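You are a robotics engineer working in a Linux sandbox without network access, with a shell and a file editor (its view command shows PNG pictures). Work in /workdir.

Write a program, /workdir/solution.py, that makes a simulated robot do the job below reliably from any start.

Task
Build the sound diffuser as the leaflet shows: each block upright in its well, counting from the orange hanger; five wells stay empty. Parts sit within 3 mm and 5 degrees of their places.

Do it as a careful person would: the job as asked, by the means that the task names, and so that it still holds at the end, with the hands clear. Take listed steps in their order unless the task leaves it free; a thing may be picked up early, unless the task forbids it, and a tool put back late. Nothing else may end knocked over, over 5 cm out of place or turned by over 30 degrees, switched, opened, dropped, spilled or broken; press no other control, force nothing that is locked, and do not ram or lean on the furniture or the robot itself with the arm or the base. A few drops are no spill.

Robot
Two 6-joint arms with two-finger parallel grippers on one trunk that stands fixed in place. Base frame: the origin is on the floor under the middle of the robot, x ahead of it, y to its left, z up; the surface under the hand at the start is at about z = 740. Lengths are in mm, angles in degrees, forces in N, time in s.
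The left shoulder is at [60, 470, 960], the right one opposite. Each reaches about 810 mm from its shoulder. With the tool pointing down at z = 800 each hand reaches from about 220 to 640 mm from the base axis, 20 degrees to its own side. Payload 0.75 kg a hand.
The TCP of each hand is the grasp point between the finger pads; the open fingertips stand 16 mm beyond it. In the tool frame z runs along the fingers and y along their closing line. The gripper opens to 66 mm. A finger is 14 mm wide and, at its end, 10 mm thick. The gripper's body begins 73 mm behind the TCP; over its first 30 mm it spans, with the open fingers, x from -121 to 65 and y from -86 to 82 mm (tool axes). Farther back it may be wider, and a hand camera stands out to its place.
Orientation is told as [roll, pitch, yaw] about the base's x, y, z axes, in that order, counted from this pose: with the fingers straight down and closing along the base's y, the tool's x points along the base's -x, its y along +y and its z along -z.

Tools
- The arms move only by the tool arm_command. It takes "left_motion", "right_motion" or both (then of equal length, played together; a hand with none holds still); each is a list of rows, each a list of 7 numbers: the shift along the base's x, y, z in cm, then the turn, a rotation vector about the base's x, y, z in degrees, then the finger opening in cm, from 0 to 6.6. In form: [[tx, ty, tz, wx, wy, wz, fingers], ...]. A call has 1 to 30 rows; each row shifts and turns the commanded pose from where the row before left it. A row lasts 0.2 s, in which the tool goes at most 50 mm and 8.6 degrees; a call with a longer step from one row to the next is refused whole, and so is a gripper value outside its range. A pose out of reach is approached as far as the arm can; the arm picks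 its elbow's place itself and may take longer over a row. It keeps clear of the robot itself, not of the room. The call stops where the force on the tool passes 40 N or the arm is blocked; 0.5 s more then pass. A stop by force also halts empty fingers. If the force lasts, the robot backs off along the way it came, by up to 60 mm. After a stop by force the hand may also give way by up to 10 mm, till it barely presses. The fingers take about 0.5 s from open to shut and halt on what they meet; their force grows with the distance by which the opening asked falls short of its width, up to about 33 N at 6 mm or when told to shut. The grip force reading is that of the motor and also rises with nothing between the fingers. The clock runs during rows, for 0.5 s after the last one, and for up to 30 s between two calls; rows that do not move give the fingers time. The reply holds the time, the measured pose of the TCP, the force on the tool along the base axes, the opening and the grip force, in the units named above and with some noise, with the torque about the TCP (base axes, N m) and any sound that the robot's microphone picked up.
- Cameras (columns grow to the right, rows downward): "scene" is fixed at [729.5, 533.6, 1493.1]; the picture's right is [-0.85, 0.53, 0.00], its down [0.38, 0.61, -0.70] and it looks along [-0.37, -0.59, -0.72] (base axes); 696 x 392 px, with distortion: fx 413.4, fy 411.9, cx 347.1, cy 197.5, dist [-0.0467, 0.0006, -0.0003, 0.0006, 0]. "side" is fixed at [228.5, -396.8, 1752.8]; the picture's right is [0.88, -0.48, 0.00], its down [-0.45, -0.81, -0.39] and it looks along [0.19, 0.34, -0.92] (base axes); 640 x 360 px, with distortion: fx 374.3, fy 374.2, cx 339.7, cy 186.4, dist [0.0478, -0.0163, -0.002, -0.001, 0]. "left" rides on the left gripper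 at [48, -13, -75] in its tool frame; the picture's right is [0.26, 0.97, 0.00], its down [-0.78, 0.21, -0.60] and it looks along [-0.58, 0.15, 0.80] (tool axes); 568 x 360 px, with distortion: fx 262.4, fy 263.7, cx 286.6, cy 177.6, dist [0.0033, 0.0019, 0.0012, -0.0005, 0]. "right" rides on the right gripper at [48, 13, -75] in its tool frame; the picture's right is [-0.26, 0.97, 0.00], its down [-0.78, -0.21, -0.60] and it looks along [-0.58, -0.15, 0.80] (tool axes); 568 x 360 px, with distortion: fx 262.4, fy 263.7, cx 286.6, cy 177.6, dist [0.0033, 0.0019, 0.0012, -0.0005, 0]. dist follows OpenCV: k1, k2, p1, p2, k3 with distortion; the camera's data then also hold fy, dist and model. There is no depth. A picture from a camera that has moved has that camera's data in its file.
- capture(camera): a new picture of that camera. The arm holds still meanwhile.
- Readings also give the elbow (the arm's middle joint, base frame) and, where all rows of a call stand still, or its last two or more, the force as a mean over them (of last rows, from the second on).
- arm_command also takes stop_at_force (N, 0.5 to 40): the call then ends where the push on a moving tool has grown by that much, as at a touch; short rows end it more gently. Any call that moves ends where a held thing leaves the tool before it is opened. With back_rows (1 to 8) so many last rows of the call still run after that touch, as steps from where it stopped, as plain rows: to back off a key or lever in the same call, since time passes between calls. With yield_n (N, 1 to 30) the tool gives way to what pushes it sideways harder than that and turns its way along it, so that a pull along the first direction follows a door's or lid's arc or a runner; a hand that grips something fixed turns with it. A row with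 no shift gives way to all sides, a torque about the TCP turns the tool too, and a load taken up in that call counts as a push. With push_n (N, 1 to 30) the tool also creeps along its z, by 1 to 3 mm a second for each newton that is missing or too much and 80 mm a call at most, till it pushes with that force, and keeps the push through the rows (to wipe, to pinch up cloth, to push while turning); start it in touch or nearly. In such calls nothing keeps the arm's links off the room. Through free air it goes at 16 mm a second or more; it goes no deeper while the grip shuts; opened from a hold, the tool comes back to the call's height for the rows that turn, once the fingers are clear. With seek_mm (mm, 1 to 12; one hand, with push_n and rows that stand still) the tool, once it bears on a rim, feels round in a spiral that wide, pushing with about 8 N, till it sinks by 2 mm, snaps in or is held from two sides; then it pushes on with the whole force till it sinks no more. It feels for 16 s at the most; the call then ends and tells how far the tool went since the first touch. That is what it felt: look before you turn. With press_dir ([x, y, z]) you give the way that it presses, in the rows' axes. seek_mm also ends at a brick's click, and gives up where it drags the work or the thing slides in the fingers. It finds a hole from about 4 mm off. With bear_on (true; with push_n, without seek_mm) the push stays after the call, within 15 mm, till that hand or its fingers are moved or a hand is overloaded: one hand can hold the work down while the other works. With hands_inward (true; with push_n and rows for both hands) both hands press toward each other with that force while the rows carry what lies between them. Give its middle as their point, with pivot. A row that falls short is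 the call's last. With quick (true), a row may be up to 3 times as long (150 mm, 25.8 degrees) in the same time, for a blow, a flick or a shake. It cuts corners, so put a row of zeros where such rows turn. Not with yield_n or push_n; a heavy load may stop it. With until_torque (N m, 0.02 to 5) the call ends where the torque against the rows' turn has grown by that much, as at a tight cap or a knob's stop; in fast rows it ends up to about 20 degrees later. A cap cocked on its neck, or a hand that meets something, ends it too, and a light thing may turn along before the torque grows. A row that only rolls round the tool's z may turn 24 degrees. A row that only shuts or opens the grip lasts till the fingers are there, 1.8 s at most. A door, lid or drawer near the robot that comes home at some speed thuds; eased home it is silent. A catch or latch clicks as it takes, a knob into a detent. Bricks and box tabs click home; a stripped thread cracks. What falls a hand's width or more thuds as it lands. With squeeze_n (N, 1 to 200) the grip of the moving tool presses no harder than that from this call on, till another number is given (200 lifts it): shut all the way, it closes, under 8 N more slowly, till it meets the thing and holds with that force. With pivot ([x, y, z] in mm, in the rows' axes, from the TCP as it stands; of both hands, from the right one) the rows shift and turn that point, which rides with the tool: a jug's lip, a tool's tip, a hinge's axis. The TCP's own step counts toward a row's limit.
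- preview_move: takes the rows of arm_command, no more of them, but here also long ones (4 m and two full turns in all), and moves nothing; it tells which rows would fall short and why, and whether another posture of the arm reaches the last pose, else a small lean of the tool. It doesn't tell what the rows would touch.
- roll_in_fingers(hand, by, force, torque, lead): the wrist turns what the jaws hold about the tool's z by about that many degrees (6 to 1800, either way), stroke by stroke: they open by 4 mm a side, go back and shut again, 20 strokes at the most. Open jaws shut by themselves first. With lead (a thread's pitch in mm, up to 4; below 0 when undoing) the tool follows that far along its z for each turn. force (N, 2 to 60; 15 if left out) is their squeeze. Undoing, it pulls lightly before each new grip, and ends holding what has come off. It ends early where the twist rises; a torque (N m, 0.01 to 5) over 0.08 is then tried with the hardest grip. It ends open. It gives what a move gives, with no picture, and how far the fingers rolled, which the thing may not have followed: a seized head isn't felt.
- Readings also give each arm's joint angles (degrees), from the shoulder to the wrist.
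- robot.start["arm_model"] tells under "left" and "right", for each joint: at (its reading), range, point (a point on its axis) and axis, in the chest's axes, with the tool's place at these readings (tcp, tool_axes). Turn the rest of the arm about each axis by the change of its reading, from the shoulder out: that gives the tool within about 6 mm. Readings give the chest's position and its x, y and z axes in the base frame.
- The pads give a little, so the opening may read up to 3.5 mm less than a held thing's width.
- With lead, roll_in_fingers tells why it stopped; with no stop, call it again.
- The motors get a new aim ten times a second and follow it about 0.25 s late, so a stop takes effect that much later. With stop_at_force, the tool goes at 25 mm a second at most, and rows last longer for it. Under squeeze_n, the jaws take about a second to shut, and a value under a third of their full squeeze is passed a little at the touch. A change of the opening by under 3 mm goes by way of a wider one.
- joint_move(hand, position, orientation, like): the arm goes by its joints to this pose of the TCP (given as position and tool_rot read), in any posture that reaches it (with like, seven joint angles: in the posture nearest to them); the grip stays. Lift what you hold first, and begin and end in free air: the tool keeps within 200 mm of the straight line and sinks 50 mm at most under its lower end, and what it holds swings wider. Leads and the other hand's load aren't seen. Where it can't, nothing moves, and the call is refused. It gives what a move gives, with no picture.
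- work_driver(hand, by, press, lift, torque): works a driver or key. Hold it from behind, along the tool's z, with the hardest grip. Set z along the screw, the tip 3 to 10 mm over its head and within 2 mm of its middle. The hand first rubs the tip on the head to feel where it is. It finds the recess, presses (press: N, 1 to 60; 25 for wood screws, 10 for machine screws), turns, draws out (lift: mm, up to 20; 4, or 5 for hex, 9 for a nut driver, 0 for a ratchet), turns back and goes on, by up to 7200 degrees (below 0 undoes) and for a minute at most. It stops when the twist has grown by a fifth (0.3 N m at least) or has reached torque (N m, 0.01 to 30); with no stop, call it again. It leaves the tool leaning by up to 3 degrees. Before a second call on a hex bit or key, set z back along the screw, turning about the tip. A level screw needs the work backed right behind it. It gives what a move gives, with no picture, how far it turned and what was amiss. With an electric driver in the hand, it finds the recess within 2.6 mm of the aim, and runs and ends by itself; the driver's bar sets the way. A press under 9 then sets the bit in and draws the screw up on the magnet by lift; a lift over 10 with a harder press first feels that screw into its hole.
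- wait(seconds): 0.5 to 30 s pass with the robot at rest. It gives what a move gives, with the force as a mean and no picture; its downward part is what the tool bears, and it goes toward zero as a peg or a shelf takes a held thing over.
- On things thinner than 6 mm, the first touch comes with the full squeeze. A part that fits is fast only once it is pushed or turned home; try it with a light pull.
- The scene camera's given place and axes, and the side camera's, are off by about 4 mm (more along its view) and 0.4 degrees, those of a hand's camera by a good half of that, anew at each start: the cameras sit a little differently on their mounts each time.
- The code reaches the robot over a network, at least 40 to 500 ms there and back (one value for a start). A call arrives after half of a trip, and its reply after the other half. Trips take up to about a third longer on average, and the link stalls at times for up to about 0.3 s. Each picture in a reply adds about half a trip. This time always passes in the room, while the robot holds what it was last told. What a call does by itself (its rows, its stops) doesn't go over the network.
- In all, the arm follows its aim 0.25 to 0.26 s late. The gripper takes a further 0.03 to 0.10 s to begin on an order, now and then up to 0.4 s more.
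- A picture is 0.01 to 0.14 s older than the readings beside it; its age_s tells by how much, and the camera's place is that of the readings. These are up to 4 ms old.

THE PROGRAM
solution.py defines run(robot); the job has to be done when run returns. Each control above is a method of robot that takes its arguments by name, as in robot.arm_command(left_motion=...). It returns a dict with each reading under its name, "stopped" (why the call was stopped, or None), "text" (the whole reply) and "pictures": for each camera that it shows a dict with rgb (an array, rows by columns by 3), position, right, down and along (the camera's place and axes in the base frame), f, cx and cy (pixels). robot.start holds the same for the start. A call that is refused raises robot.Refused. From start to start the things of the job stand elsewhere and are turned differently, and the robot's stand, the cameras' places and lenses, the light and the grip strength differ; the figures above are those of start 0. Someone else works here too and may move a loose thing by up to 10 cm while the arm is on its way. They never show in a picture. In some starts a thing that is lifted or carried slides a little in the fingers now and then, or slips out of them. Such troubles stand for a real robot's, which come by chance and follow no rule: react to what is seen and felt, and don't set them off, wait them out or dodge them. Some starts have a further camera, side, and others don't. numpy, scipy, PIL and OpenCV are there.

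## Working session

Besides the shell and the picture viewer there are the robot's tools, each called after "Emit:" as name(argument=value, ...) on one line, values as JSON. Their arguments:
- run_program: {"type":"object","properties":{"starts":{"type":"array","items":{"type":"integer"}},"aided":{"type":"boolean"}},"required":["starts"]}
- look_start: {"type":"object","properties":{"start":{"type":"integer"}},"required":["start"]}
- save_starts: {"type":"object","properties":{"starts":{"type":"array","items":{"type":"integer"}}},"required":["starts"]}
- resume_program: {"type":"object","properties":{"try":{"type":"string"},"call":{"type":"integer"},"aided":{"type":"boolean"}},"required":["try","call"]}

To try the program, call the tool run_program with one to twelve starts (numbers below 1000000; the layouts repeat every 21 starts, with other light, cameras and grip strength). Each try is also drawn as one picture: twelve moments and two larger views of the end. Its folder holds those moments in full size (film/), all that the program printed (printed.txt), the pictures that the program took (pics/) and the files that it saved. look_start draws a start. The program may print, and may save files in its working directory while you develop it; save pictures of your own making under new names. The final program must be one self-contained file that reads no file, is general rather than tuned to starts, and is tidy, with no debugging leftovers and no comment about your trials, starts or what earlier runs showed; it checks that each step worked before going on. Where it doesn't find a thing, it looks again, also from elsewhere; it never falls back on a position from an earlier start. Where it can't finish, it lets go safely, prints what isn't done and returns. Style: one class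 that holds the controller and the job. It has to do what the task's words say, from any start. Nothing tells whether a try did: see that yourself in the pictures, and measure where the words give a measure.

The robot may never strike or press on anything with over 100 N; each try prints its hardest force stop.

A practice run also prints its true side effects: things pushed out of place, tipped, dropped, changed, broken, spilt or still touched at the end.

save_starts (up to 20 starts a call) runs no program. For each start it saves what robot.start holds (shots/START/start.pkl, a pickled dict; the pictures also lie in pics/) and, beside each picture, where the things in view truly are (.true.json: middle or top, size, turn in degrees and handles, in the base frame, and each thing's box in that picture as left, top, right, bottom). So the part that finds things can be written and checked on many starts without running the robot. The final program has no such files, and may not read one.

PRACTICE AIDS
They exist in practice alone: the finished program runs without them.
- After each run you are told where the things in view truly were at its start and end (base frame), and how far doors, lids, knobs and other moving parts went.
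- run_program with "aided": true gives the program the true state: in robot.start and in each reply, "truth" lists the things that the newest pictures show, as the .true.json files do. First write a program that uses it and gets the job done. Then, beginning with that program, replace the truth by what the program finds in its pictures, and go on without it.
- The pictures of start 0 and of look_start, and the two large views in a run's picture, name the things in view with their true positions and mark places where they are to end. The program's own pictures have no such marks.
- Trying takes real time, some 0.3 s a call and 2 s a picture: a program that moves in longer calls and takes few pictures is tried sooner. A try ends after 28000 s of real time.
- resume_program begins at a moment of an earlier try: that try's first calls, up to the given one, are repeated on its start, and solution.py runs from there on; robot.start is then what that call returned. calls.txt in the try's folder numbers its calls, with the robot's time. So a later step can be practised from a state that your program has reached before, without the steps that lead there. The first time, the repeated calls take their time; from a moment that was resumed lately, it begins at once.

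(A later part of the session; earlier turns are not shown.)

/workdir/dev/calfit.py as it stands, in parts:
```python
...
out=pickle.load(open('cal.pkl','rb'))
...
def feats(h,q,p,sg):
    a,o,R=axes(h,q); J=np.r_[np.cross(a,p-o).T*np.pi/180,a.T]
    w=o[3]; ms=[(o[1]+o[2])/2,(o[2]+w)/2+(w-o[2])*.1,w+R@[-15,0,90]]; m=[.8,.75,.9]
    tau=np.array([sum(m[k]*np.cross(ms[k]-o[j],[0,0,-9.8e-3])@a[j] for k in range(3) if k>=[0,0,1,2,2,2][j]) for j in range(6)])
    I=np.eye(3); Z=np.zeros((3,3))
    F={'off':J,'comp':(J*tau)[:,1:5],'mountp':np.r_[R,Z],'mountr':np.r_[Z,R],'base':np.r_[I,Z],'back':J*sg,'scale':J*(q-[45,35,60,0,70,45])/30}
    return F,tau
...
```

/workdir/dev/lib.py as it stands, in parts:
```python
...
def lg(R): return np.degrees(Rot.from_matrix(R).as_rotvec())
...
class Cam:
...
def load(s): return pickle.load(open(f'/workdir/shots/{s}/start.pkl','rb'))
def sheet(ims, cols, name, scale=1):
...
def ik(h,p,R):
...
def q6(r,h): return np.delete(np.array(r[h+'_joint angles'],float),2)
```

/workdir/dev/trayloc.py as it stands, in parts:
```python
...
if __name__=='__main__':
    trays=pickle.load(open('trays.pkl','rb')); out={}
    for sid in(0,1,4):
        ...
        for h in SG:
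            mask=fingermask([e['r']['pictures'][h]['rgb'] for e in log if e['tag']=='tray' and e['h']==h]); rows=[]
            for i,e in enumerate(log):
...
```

```bash
cd /workdir/dev; cat > calfit2.py <<'E'
exec(open('calfit.py').read().split('for key,rows')[0])
for key,rows in out.items():
    h=key[1]; good=[r for r in rows if r['inl']>.8*r['nv']]; Y=[];A=[]
    for r in good:
        F,_=feats(h,q6(r['r'],h),r['read'][0],np.zeros(6)); 
        A.append(np.c_[F['off'],F['comp'],F['mountp'],F['mountr'],F['base'],np.r_[r['true'][0]-[465,0,770],0,0,0]/100]); Y.append(np.r_[r['true'][0]-r['read'][0],lg(r['true'][1]@r['read'][1].T)])
    A=np.array(A);Y=np.array(Y);P=np.r_[[4]*6,[1]*4,[3]*3,[.3]*3,[8]*3,3]; sc=np.array([.4]*3+[.08]*3)
    s=least_squares(lambda x:np.r_[((A@x-Y)/sc).ravel(),x/P],np.zeros(len(P)),loss='soft_l1'); res=A@s.x-Y
    print(key,len(good),'scale %',s.x[-1].round(2),np.sqrt((res**2).mean(0)).round(2),s.x[:-1].round(1))
    if key==(0,'right'): print(res[:,2].round(1))
for key,rows in out.items():
    h=key[1]; qc=np.array([ik(h,*r['cmd']) for r in rows]); q=np.array([q6(r['r'],h) for r in rows]); tau=np.array([feats(h,x,np.zeros(3),np.zeros(6))[1] for x in q])
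    mv=np.diff(qc,axis=0); dq=(qc-q)[1:]; tau=tau[1:]; print(key)
    for j in range(6):
        k=abs(mv[:,j])>1.4; k[:21]&=abs(mv[:21,j])>8; sg=np.sign(mv[k,j]); A=np.c_[sg,tau[k,j],np.ones(k.sum())]; x=np.linalg.lstsq(A,dq[k,j],rcond=None)[0]
        print('  j',j,k.sum(),x.round(2),(dq[k,j]-A@x).std().round(2),'tau',tau[k,j].mean().round(2),tau[k,j].std().round(2),'mean',(dq[k,j]-sg*x[0]).mean().round(2))
h='right'
for r in out[0,h][22:]: print((ik(h,*r['cmd'])-q6(r['r'],h)).round(2),q6(r['r'],h),r['r'][h+'_force'])
E
python3 calfit2.py
```

```text
(0, 'left') 32 scale % 0.46 [0.12 0.19 0.31 0.04 0.04 0.03] [-0.4  0.7  1.7  1.1 -1.1  1.4 -0.1 -0.4 -0.5  0.1  5.2 -1.5 -5.7  0.2 -0.2  0.  -4.9 -1.1 -5. ]
(0, 'right') 37 scale % 0.41 [0.11 0.18 0.23 0.03 0.03 0.03] [-0.6 -0.5 -0.5  2.8  0.4  1.3  0.   0.  -0.5  0.1  4.9  1.2 -2.6 -0.1 -0.3  0.   0.7 -3.3 -4.2]
[ 0.4 -0.4  0.2  0.3 -0.   0.8  0.2 -0.   0.2  0.1 -0.6  0.1 -0.  -0.2  0.1  0.  -0.1 -0.3  0.  -0.1 -0.  -0.   0.  -0.2 -0.2  0.3 -0.1  0.1  0.1  0.   0.2 -0.1 -0.1 -0.  -0.1 -0.1  0. ]
(1, 'left') 43 scale % -0.1 [0.18 0.21 0.28 0.03 0.04 0.03] [-0.3  0.  -0.7  0.6 -0.2  5.8 -0.   0.  -0.7 -0.3  1.6 -0.8 -5.6 -0.3 -0.1 -0.  -1.3  2.1 -5.3]
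(1, 'right') 40 scale % 0.4 [0.17 0.17 0.33 0.06 0.03 0.03] [ 0.1 -0.3 -1.8  0.4  2.5 -0.5 -0.   0.4 -0.2 -0.8  1.1  2.7  0.5 -0.1 -0.  -0.  10.7 -0.3 -1.9]
(4, 'left') 45 scale % -0.04 [0.24 0.36 0.67 0.06 0.05 0.06] [ 1.1  0.   0.8 -4.2 -1.9  0.7  0.  -0.3 -0.6 -0.3  0.9 -0.1 -5.5 -0.4 -0.   0.  -7.8 -3.7 -5.1]
(4, 'right') 43 scale % -0.05 [0.16 0.19 0.26 0.03 0.02 0.02] [ 0.9  0.1 -1.  -1.8 -1.3 -0.7  0.   0.1 -0.2 -0.4 -3.8 -1.9  3.9 -0.1 -0.2  0.  -4.2  1.1 -2.4]
(0, 'left')
  j 0 17 [0.09 0.   0.01] 0.14 tau 0.0 0.0 mean 0.01
  j 1 22 [ 0.83 -0.19  0.44] 0.19 tau 7.71 2.02 mean -1.01
  j 2 26 [ 0.61 -0.4   0.81] 0.34 tau 4.1 0.11 mean -0.81
  j 3 17 [ 0.14 -0.65 -0.03] 0.07 tau -0.1 0.23 mean 0.04
  j 4 20 [ 0.22 -0.01 -0.04] 0.19 tau 0.2 0.12 mean -0.04
  j 5 22 [ 0.4  11.98  0.14] 0.14 tau 0.0 0.0 mean 0.14
(0, 'right')
  j 0 23 [ 0.17  0.   -0.07] 0.14 tau 0.0 0.0 mean -0.07
  j 1 19 [ 0.59 -0.2   0.42] 0.42 tau 6.89 2.02 mean -0.99
  j 2 22 [ 0.33  1.18 -5.17] 0.5 tau 3.92 0.14 mean -0.54
  j 3 21 [ 0.08 -0.55  0.04] 0.17 tau -0.0 0.26 mean 0.04
  j 4 22 [ 0.09 -0.28 -0.02] 0.24 tau 0.09 0.15 mean -0.05
  j 5 26 [  0.23 -23.01  -0.04] 0.23 tau 0.0 0.0 mean -0.04
(1, 'left')
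  j 0 21 [ 0.09  0.   -0.09] 0.17 tau 0.0 0.0 mean -0.09
  j 1 21 [ 0.59 -0.18  0.46] 0.41 tau 7.43 1.67 mean -0.9
  j 2 21 [ 0.52  1.36 -5.9 ] 0.38 tau 4.01 0.09 mean -0.45
  j 3 21 [ 0.13 -0.65  0.06] 0.15 tau 0.05 0.23 mean 0.03
  j 4 22 [ 0.07 -0.3  -0.18] 0.2 tau 0.15 0.11 mean -0.22
  j 5 23 [  0.46 -23.46  -0.17] 0.28 tau -0.0 0.0 mean -0.15
(1, 'right')
  j 0 18 [0.27 0.   0.3 ] 0.24 tau 0.0 0.0 mean 0.3
  j 1 23 [ 0.86 -0.23  0.49] 0.24 tau 7.2 2.27 mean -1.14
  j 2 24 [ 0.53  0.7  -3.52] 0.41 tau 4.06 0.1 mean -0.66
  j 3 18 [ 0.24 -0.08 -0.09] 0.23 tau 0.11 0.23 mean -0.1
  j 4 23 [ 0.34  2.12 -0.27] 0.28 tau 0.18 0.12 mean 0.11
  j 5 23 [ 0.45 33.03  0.28] 0.28 tau -0.0 0.0 mean 0.25
(4, 'left')
  j 0 21 [ 0.21  0.   -0.04] 0.18 tau 0.0 0.0 mean -0.04
  j 1 25 [ 0.59 -0.08 -0.31] 0.38 tau 7.18 1.92 mean -0.87
  j 2 25 [ 0.5   0.18 -1.55] 0.46 tau 3.99 0.09 mean -0.81
  j 3 22 [ 0.16 -0.11  0.11] 0.2 tau 0.02 0.23 mean 0.1
  j 4 25 [ 0.11 -0.5   0.27] 0.27 tau 0.14 0.12 mean 0.2
  j 5 23 [0.33 5.85 0.05] 0.23 tau -0.0 0.0 mean 0.05
(4, 'right')
  j 0 19 [0.07 0.   0.01] 0.13 tau 0.0 0.0 mean 0.01
  j 1 20 [ 0.62 -0.11  0.24] 0.41 tau 8.09 1.55 mean -0.63
  j 2 21 [ 0.51  1.58 -7.72] 0.54 tau 4.05 0.09 mean -1.31
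  j 3 18 [ 0.09 -0.45  0.06] 0.16 tau 0.03 0.24 mean 0.05
  j 4 21 [ 0.18 -1.1   0.34] 0.27 tau 0.16 0.12 mean 0.16
  j 5 24 [ 0.46 34.68  0.01] 0.21 tau -0.0 0.0 mean 0.0
[ 0.13 -0.58 -0.89  0.2   0.07  0.03] [47.3 24.8 82.  -0.2 74.6 27.4] [-7.0, -8.2, -1.5]
[ 0.13 -0.58 -0.79  0.    0.07 -0.07] [48.8 24.8 81.9  0.  74.6 27.5] [-6.4, -8.4, -0.3]
[-0.47 -0.78 -0.49  0.   -0.23 -0.17] [47.9 25.  81.6  0.  74.9 27.6] [-2.3, -3.3, 0.3]
[-0.47 -0.78 -0.49  0.1  -0.13 -0.17] [46.4 25.  81.6 -0.1 74.8 27.6] [-5.4, -5.5, 0.1]
[ 0.03 -0.78 -0.39  0.1  -0.03 -0.17] [47.4 25.  81.5 -0.1 74.7 27.6] [-2.7, -4.7, 0.9]
[ 0.03 -0.48 -0.39  0.1   0.07 -0.17] [47.4 26.2 81.5 -0.1 74.6 27.6] [-1.5, -2.8, 2.2]
[ 0.03 -1.98 -0.39  0.2  -0.33 -0.27] [47.4 26.2 81.5 -0.2 75.  27.7] [0.4, -0.1, -4.1]
[ 0.03 -2.08 -0.39  0.1  -0.23 -0.27] [47.4 24.8 81.5 -0.1 74.9 27.7] [2.7, 2.5, -3.9]
[ 0.03 -0.58 -0.29  0.   -0.33 -0.27] [47.4 24.8 81.4  0.  75.  27.7] [-3.2, -3.5, 0.5]
[ 0.03 -0.78  0.41 -0.   -0.23 -0.17] [47.4 25.  82.2  0.  74.9 27.6] [0.0, -0.7, 2.6]
[ 0.03 -0.78 -0.69  0.1  -0.23 -0.17] [47.4 25.  81.8 -0.1 74.9 27.6] [-5.5, -7.0, -2.1]
[-0.07 -0.78 -0.49  0.1  -0.23 -0.17] [47.5 25.  80.1 -0.1 74.9 27.6] [-7.0, -8.1, -1.5]
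[-0.07 -0.78  0.31  0.1  -0.23 -0.17] [47.5 25.  80.8 -0.1 74.9 27.6] [1.7, 3.4, 1.8]
[-0.07 -0.88  0.21  0.3  -0.43 -0.27] [47.5 25.1 80.9  2.7 75.1 27.7] [-1.2, -1.6, 2.2]
[-0.07 -0.88  0.21 -0.2  -0.33  0.03] [47.5 25.1 80.9  0.2 75.  27.4] [1.0, 2.1, 1.7]
[-0.07 -0.88  0.21 -0.2  -0.23 -0.07] [47.5 25.1 80.9 -2.8 74.9 27.5] [2.9, 1.8, 2.0]
[-0.07 -0.98  0.21  0.   -0.53 -0.07] [47.5 25.2 80.9  0.  75.2 27.5] [-4.5, -5.9, -0.2]
[-0.07 -0.98  0.21  0.1  -0.03 -0.07] [47.5 25.2 80.9 -0.1 77.7 27.5] [2.0, 1.8, 2.2]
[-0.07 -0.98  0.11  0.1  -0.33 -0.07] [47.5 25.2 81.  -0.1 75.  27.5] [2.5, 2.0, 0.8]
[-0.07 -0.98  0.11  0.   -0.23 -0.07] [47.5 25.2 81.   0.  71.9 27.5] [2.5, 2.7, 1.6]
[-0.07 -0.98  0.11  0.   -0.33 -0.07] [47.5 25.2 81.   0.  75.  27.5] [-1.7, -1.3, 0.4]
[-0.07 -0.98  0.11  0.1  -0.43  0.03] [47.5 25.2 81.  -0.1 75.1 30.4] [-2.0, -3.5, 0.5]
[-0.07 -0.98  0.11  0.1  -0.13 -0.27] [47.5 25.2 81.  -0.1 74.8 27.7] [1.5, 1.0, 0.8]
[-0.07 -0.98  0.11  0.   -0.43 -0.27] [47.5 25.2 81.   0.  75.1 24.7] [-3.8, -2.8, -0.3]
[-0.07 -1.08  0.01  0.   -0.23  0.43] [47.5 25.3 81.1  0.  74.9 27. ] [0.0, 0.9, 1.0]
```

```bash
cd /workdir/dev
cat > col.py <<'E'
from lib import *
import json
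trays=pickle.load(open('trays.pkl','rb'))
S=600; out=np.full((S,S*2,3),255,np.uint8); ims=[]
for s in range(40):
    d=load(s); row=[]
    for cam in('right','left','scene','side'):
        c=Cam(d['pictures'][cam]); im=cv2.GaussianBlur(c.rgb.astype(np.float32),(0,0),.8)+3; l=np.log(im)
        a=l[...,0]-l[...,1]; b=l[...,2]-l[...,1]; gm=(a<-.04)&(b<-.05)&(l[...,1]>3.6)&(l[...,1]<5.3)
        ref=np.median(l[gm],0); row.append(np.exp(ref).round().astype(int).tolist())
        if cam in('right','left') and gm.mean()>.08:
            l=l-ref; a=(l[...,0]-l[...,1])[::6,::6].ravel(); b=(l[...,2]-l[...,1])[::6,::6].ravel(); g=l[...,1][::6,::6].ravel(); col=c.rgb[::6,::6].reshape(-1,3)
            x=np.clip((a+1.2)*200,0,S-1).astype(int); y=np.clip((b+1.8)*200,0,S-1).astype(int); out[y,x]=col
            k=(abs(a-.1)<.5)&(abs(b)<.4); x=np.clip((a+.5)*500,0,S-1).astype(int)[k]; y=np.clip((1.5-g)*150,0,S-1).astype(int)[k]; out[y,S+x]=(255*(col[k]/255.)**.6)
    print(s,row)
for v in np.arange(-1,1.6,.5):
    out[::4,int((v+1.2)*200)]=0; cv2.putText(out,str(v),(int((v+1.2)*200),12),0,.4,(0,0,0))
for v in np.arange(-1.5,1.1,.5):
    out[int((v+1.8)*200),:S:4]=0; cv2.putText(out,str(v),(0,int((v+1.8)*200)),0,.4,(0,0,0))
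for v in np.arange(-.4,.7,.2): out[::4,S+int((v+.5)*500)]=0; cv2.putText(out,'%.1f'%v,(S+int((v+.5)*500),12),0,.4,(0,0,0))
for v in np.arange(-2,1.5,.5): out[int((1.5-v)*150),S::4]=0; cv2.putText(out,str(v),(S,int((1.5-v)*150)),0,.4,(0,0,0))
sheet([out],1,'z.png',1.5)
E
python3 col.py | head -24
```

```text
0 [[71, 81, 62], [127, 144, 113], [73, 85, 66], [73, 81, 64]]
1 [[69, 77, 57], [97, 107, 84], [72, 80, 60], [75, 85, 67]]
2 [[63, 70, 55], [84, 92, 72], [86, 97, 78], [79, 87, 69]]
3 [[79, 90, 69], [98, 107, 85], [86, 97, 77], [71, 78, 61]]
4 [[82, 91, 73], [77, 92, 77], [75, 86, 67], [86, 96, 81]]
5 [[93, 107, 88], [103, 116, 96], [86, 95, 79], [99, 110, 92]]
6 [[77, 89, 71], [108, 123, 101], [83, 92, 74], [88, 99, 81]]
7 [[91, 100, 79], [87, 95, 76], [66, 76, 60], [70, 77, 62]]
8 [[63, 73, 58], [87, 101, 85], [79, 94, 80], [75, 82, 69]]
9 [[116, 133, 105], [102, 119, 98], [88, 103, 82], [83, 94, 78]]
10 [[81, 92, 75], [110, 120, 97], [101, 107, 86], [86, 95, 77]]
11 [[72, 82, 65], [90, 100, 80], [79, 88, 68], [84, 95, 78]]
12 [[82, 91, 73], [80, 88, 70], [68, 83, 68], [81, 89, 71]]
13 [[86, 95, 77], [70, 79, 65], [77, 87, 70], [83, 89, 71]]
14 [[86, 98, 78], [107, 115, 92], [89, 104, 86], [88, 100, 82]]
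15 [[75, 88, 75], [93, 110, 96], [77, 91, 80], [74, 84, 73]]
16 [[67, 77, 60], [86, 97, 75], [76, 80, 61], [63, 72, 56]]
17 [[86, 97, 79], [84, 97, 81], [76, 90, 74], [74, 84, 69]]
18 [[77, 87, 70], [98, 110, 91], [85, 95, 77], [81, 101, 88]]
19 [[73, 83, 65], [83, 92, 73], [81, 91, 72], [88, 96, 77]]
20 [[70, 76, 58], [86, 93, 74], [74, 84, 66], [90, 98, 78]]
21 [[79, 86, 68], [89, 102, 83], [89, 103, 83], [77, 84, 67]]
22 [[96, 106, 83], [99, 110, 91], [99, 106, 82], [117, 127, 103]]
23 [[90, 99, 78], [89, 97, 76], [86, 93, 73], [71, 76, 57]]
```

View /workdir/dev/z.png

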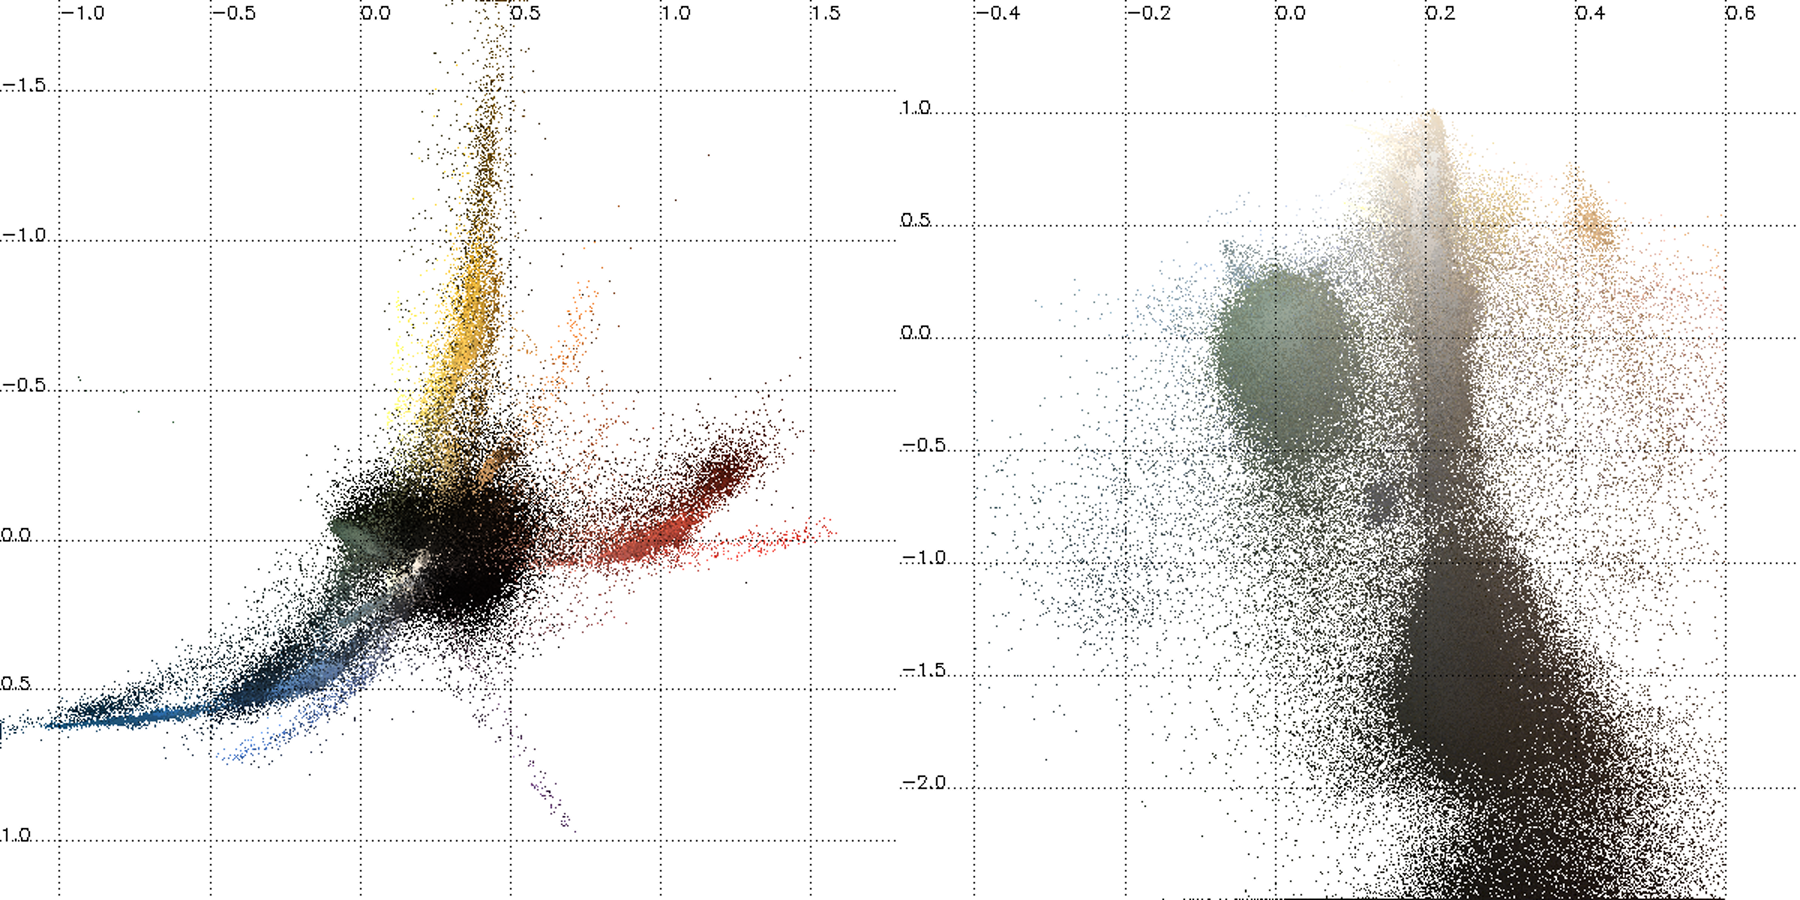

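```bash
cd /workdir; ls; ls dev runs; cat dev/lib.py
```

```text
dev
pics
runs
shots
solution.py
start0
dev:
__pycache__
cal.pkl
calfit.py
calfit2.py
col.py
geo1.py
geo2.pkl
geo2.py
lib.py
scene_0.png
scene_18.png
scene_9.png
sheet.py
side.png
tr1.py
trayloc.py
trays.pkl
z.png
z.py
z2.png

runs:
002_start1
004_start0
005_start0
006_start0
006_start1
006_start4
import numpy as np, cv2, pickle
from scipy.spatial.transform import Rotation as Rot
R0=np.diag([-1.,1,-1])
def rpy2R(rpy): return Rot.from_euler('xyz',rpy,degrees=True).as_matrix()@R0
def R2rpy(R): return Rot.from_matrix(R@R0).as_euler('xyz',degrees=True)
def rv(v): return Rot.from_rotvec(np.radians(v)).as_matrix()
def lg(R): return np.degrees(Rot.from_matrix(R).as_rotvec())
def Rz(a): return rv([0,0,a])
def toolR(yaw,tilt): return Rz(yaw)@rv([0,-tilt,0])@R0
class Cam:
    def __init__(s,p):
        s.p=np.array(p['position'],float); R=np.array([p['right'],p['down'],p['along']],float).T
        u,_,vt=np.linalg.svd(R); s.R=u@vt
        s.K=np.array([[p['f'],0,p['cx']],[0,p['fy'],p['cy']],[0,0,1]]); s.d=np.array(p['dist'],float); s.rgb=p.get('rgb')
    def proj(s,P):
        P=np.asarray(P,float); c=(P-s.p)@s.R; x=c[...,0]/c[...,2]; y=c[...,1]/c[...,2]
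        k1,k2,p1,p2,k3=s.d; r2=x*x+y*y; g=1+k1*r2+k2*r2*r2
        xd=x*g+2*p1*x*y+p2*(r2+2*x*x); yd=y*g+p1*(r2+2*y*y)+2*p2*x*y
        return np.stack([s.K[0,0]*xd+s.K[0,2],s.K[1,1]*yd+s.K[1,2]],-1)
    def ray(s,uv):
        uv=np.asarray(uv,float); n=cv2.undistortPoints(uv.reshape(-1,1,2),s.K,s.d).reshape(-1,2)
        d=np.c_[n,np.ones(len(n))]@s.R.T
        return d.reshape(uv.shape[:-1]+(3,))
    def onz(s,uv,z):
        d=s.ray(uv); return s.p+d*((z-s.p[2])/d[...,2:3])
def load(s): return pickle.load(open(f'/workdir/shots/{s}/start.pkl','rb'))
def sheet(ims, cols, name, scale=1):
    h=max(i.shape[0] for i in ims); w=max(i.shape[1] for i in ims)
    rows=(len(ims)+cols-1)//cols
    S=np.zeros((rows*h,cols*w,3),np.uint8)
    for k,i in enumerate(ims):
        if i.ndim==2: i=np.dstack([i]*3)
        S[k//cols*h:k//cols*h+i.shape[0],k%cols*w:k%cols*w+i.shape[1]]=i
    if scale!=1: S=cv2.resize(S,None,fx=scale,fy=scale,interpolation=cv2.INTER_CUBIC if scale>1 else cv2.INTER_AREA)
    cv2.imwrite(name,S[:,:,::-1])
def Ry(a): return rv([0,a,0])
SG={'left':-1,'right':1}
SH={'left':np.array([60,470,960.]),'right':np.array([60,-470,960.])}
LT=199.7
def fk(h,q):
    s=SG[h]; A=Rz(s*q[0]); B=A@Ry(q[1]); C=B@Ry(q[2]); R=C@Rz(s*q[3])@Ry(q[4])@Rz(s*q[5])
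    return SH[h]+B@[60,0,300]+C@[0,0,300]+R[:,2]*LT,R
def ik(h,p,R):
    s=SG[h]; w=np.array(p)-R[:,2]*LT-SH[h]; psi=np.degrees(np.arctan2(w[1],w[0])); r=np.hypot(w[0],w[1]); d=np.linalg.norm(w); a=np.hypot(60,300); b=300
    c=(d*d-a*a-b*b)/(2*a*b)
    if abs(c)>1: return None
    bend=np.arccos(c); up=np.degrees(np.arctan2(r,w[2])-np.arctan2(b*np.sin(bend),a+b*c)); off=np.degrees(np.arctan2(60,300))
    q2=up-off; q3=np.degrees(bend)+off
    M=(Rz(psi)@Ry(q2+q3)).T@R
    q5=np.degrees(np.arccos(np.clip(M[2,2],-1,1))); q4=np.degrees(np.arctan2(M[1,2],M[0,2])); q6=np.degrees(np.arctan2(M[2,1],-M[2,0]))
    return np.array([s*psi,q2,q3,s*q4,q5,s*q6])
def q6(r,h): return np.delete(np.array(r[h+'_joint angles'],float),2)
```

```bash
cd /workdir; cat dev/trayloc.py; cat solution.py
```

```text
from lib import *
from scipy.ndimage import gaussian_filter1d
PITCH=42.2;W=3.0;TOP=770;DEP=10
def samp(img,uv):
    sh=uv.shape[:-1]; u=np.ascontiguousarray(uv.reshape(-1,2),np.float32); n=len(u); m=-n%1024
    u=np.r_[u,np.zeros((m,2),np.float32)].reshape(-1,1024,2)
    o=cv2.remap(img,u,None,cv2.INTER_LINEAR,borderMode=cv2.BORDER_REPLICATE)
    return o.reshape(-1,*img.shape[2:])[:n].reshape(sh+img.shape[2:])
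L=np.array([(ax,i-2.5,s,j-2+t,b) for ax in(0,1) for i in range(6) for j in range(5) for t in(-.28,0,.28) for s in(-1,1) for b in (0,1)])
def tray_pts(tr,cam,pitch=PITCH):
    a=L[:,1]*pitch+L[:,2]*W/2; b=L[:,3]*pitch; f=L[:,:1]==0
    X=np.where(f,np.c_[a,b],np.c_[b,a]); D=np.where(f,[0,1.],[1.,0]); N=np.where(f,[1.,0],[0,1.])*L[:,2:3]
    R=Rz(tr[2])[:2,:2]; Z=np.zeros((len(X),1))
    X=np.c_[X@R.T+tr[:2],Z+TOP-DEP*L[:,4:]]; D=np.c_[D@R.T,Z]; N=np.c_[N@R.T,Z]
    e=cam.p-X; inner=abs(L[:,1]+.1*L[:,2])<2.5
    rise=e*DEP/e[:,2:]; out=(rise*N).sum(1); al=(rise*D).sum(1)+(L[:,3]-np.round(L[:,3]))*pitch*np.where(f[:,0],1,1)
    keep=(L[:,4]==0)|(inner&(out>2.5)&(out<35)&(abs(al)<17))
    return X[keep],D[keep],N[keep],np.where(L[keep,4]==0,-1,1)
def fingermask(ims):
    m=np.max([i.max(2) for i in ims],0); m=m<.3*np.median(m[:100]); return cv2.dilate(m.astype(np.uint8),np.ones((9,9))).astype(np.float32)
def coarse(c,tr,mask,srot,spos):
    g=c.rgb.min(2).astype(np.float32); wh=cv2.GaussianBlur(g,(0,0),1.5); wh-=cv2.GaussianBlur(wh,(0,0),6); wh[mask>0]=0
    wh[[0,-1]]=0; wh[:,[0,-1]]=0
    X=np.array([(i-2.5,j-2+t)[::s] for s in(1,-1) for i in range(6) for j in range(5) for t in(-.2,.2)])*PITCH
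    X=np.c_[X@Rz(tr[2])[:2,:2].T+tr[:2],np.full(len(X),TOP)]
    rng=np.random.default_rng(0); cur=np.zeros((1,6)); sg=np.array([spos]*3+[srot]*3)
    for k,n,keep in((1,8000,40),(.25,100,15),(.12,150,5),(.05,150,1)):
        x=(cur[:,None]+rng.normal(size=(len(cur),n,6))*sg*k).reshape(-1,6); R=Rot.from_rotvec(np.radians(x[:,3:])).as_matrix()@c.R
        P=(X[None]-(c.p+x[:,:3])[:,None])@R; u=P[...,:2]/P[...,2:]*[c.K[0,0],c.K[1,1]]+c.K[:2,2]
        s=samp(wh,u).sum(1); s=s-s.max()*.01*((x/sg)**2).sum(1); cur=x[np.argsort(-s)[:keep]]
    c.p=c.p+cur[0,:3]; c.R=rv(cur[0,3:])@c.R
def fine(c,tr,mask,pitch=PITCH):
    f=c.rgb.astype(np.float32).mean(2); bloom=0
    for rng in(3,2,1.5,1.5):
        X,D,N,pol=tray_pts(tr,c,pitch); u=c.proj(X); t=c.proj(X+D*.5)-u; t/=np.linalg.norm(t,axis=1,keepdims=True); n=np.c_[-t[:,1],t[:,0]]
        n*=np.sign(((c.proj(X+N*.5)-u)*n).sum(1))[:,None]*-pol[:,None]
        ok=(u[:,0]>5)&(u[:,0]<562)&(u[:,1]>5)&(u[:,1]<354)&((X-c.p)@c.R[:,2]>20)&(samp(mask,u)<.1)
        s=np.arange(-rng-1,rng+1.01,.5); P=u[:,None,None]+n[:,None,None]*s[None,:,None,None]+t[:,None,None]*np.array([-2,-1,0,1,2])[None,None,:,None]
        g=-np.gradient(samp(f,P).mean(2),.5,axis=1); g=gaussian_filter1d(g,1,axis=1)
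        k=g[:,2:-2].argmax(1)+2; i=np.arange(len(k)); a,b,d=g[i,k-1],g[i,k],g[i,k+1]
        off=s[k]+.5*np.clip(.5*(a-d)/np.minimum(a-2*b+d,-1e-6),-1,1); nv=ok.sum(); ok&=(b>4)&(b>=a)&(b>=d)
        X,n,m,w0=X[ok],n[ok],(u+n*off[:,None])[ok],np.minimum(b[ok]/15,1)
        for it in range(3):
            r=((m-c.proj(X))*n).sum(1)-bloom; P=(X-c.p)@c.R; z=P[:,2]
            gc=np.c_[n[:,0]*c.K[0,0]/z,n[:,1]*c.K[1,1]/z,-(n[:,0]*c.K[0,0]*P[:,0]+n[:,1]*c.K[1,1]*P[:,1])/z**2]; gw=gc@c.R.T
            J=np.c_[-gw,-np.cross(X-c.p,gw)*np.pi/180,np.ones(len(X))]; w=w0/(1+(r/(rng/4))**2)
            H=J.T@(J*w[:,None])+np.eye(7)*1e-3; dx=np.linalg.solve(H,J.T@(w*r)); c.p=c.p+dx[:3]; c.R=rv(dx[3:6])@c.R; bloom+=dx[6]
    return dict(n=len(r),nv=nv,inl=(abs(r)<.7).sum(),mad=np.median(abs(r)),bloom=bloom,cov=np.linalg.inv(H)[:6,:6]*.3**2)
if __name__=='__main__':
    trays=pickle.load(open('trays.pkl','rb')); out={}
    for sid in(0,1,4):
        log=pickle.load(open(f'../runs/006_start{sid}/log.pkl','rb')); tr=np.array([465,-80,0.]) if sid==0 else np.array([466,22,0.])
        for h in SG:
            mask=fingermask([e['r']['pictures'][h]['rgb'] for e in log if e['tag']=='tray' and e['h']==h]); rows=[]
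            for i,e in enumerate(log):
                if e['h']==h and e['tag'] in('tray','step'):
                    c=Cam(e['r']['pictures'][h]); p0,Rr=c.p.copy(),c.R.copy(); coarse(c,tr,mask,3,6); q=fine(c,tr,mask)
                    rows.append(dict(tag=e['tag'],read=(p0,Rr),true=(c.p,c.R),cmd=e['cmd'],r=log[i-1]['r'],**q))
                    if len(rows)%6==0: print(sid,h,(c.p-p0).round(1),lg(c.R@Rr.T).round(2),q['inl'],q['nv'],round(q['mad'],2),round(q['bloom'],2),np.sqrt(np.diag(q['cov'])).round(2))
            out[sid,h]=rows
    pickle.dump(out,open('cal.pkl','wb'))
import sys, time, pickle
sys.path.insert(0,'/workdir/dev')
from lib import *
def run(robot):
    log=[]; cmd={}
    trays=pickle.load(open('/workdir/dev/trays.pkl','rb'))
    sid=[s for s in range(40) if load(s)['left_position']==robot.start['left_position']][0]
    tx,ty=trays[sid][1:3]; rng=np.random.default_rng(sid); print(sid,tx,ty)
    def rec(tag,r,h): log.append(dict(tag=tag,r=r,h=h,cmd=(cmd[h][0].copy(),cmd[h][1].copy()))); return r
    def cap(h,tag): return rec(tag,robot.capture(camera=h),h)
    def jm(h,p,R):
        try: r=robot.joint_move(hand=h,position=list(map(float,p)),orientation=list(map(float,R2rpy(R))))
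        except robot.Refused as e: print('refused',p,e); return False
        cmd[h]=(np.array(p,float),R); rec('jm',r,h); return True
    def go(h,p,R,g=6.6,dwell=1):
        p0,Rr=cmd[h]; d=np.array(p)-p0; w=lg(R@Rr.T); n=int(max(1,np.ceil(np.linalg.norm(d)/40),np.ceil(np.linalg.norm(w)/8)))
        r=robot.arm_command(**{h+'_motion':[[*(d/n/10).tolist(),*(w/n).tolist(),g]]*n+[[0]*6+[g]]*dwell}); cmd[h]=(np.array(p,float),R)
        if r['stopped']: print(r['text'])
        return rec('go',r,h)
    park={'left':[300,330,1050],'right':[300,-330,1050]}
    for h in park: jm(h,park[h],toolR(0,0))
    for h in ('right','left'):
        s=SG[h]; n=0
        while n<22:
            yaw=rng.uniform(-30,100)*s; tilt=rng.uniform(-10,35); R=toolR(yaw,tilt)
            al=R@[-.58,-.15*s,.8]; al2=R@[-.45,-.1*s,.88]; z=rng.uniform(910,1000)
            tgt=np.array([tx,ty,770])+np.r_[rng.normal(size=2)*25,0]; cam=tgt-al2*(770-z-60)/al2[2]
            p=cam-R@[48,13*s,-75]; q=ik(h,p,R)
            if q is None or q[2]<25 or p[0]<180 or q[4]<20 or q[4]>120 or p[2]<905: continue
            go(h,p,R); cap(h,'tray'); n+=1
        q=ik(h,*cmd[h])
        while True:
            R=toolR(20*s,0); p=np.array([tx-90,ty-40*s,930.]); 
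            while ik(h,p,R) is None or ik(h,p,R)[2]<35: p+=[-5,-5*s,0]
            break
        go(h,p,R); q=ik(h,p,R); cap(h,'tray')
        for j in range(6):
            for d in (1.5,0,-1.5,0):
                qq=q.copy(); qq[j]+=d*(2 if j>2 else 1); go(h,*fk(h,qq)); cap(h,'step')
        go(h,[300,-330*s,1050],toolR(0,0))
    if sid==0:
        for h in ('right','left'):
            s=SG[h]; go(h,[400,-330*s,1100],toolR(0,75))
            for g in (6.6,5.2,3.8,2.4):
                go(h,*cmd[h],g=g,dwell=3); cap(h,'gap')
            go(h,[300,-330*s,1050],toolR(0,0))
        go('right',[400,-90,1130],toolR(90,50))
        for yaw in (0,45,90,-45,-90):
            go('left',[400,70,1110],toolR(yaw,0)); cap('right','grip')
    pickle.dump(log,open('log.pkl','wb'))
```

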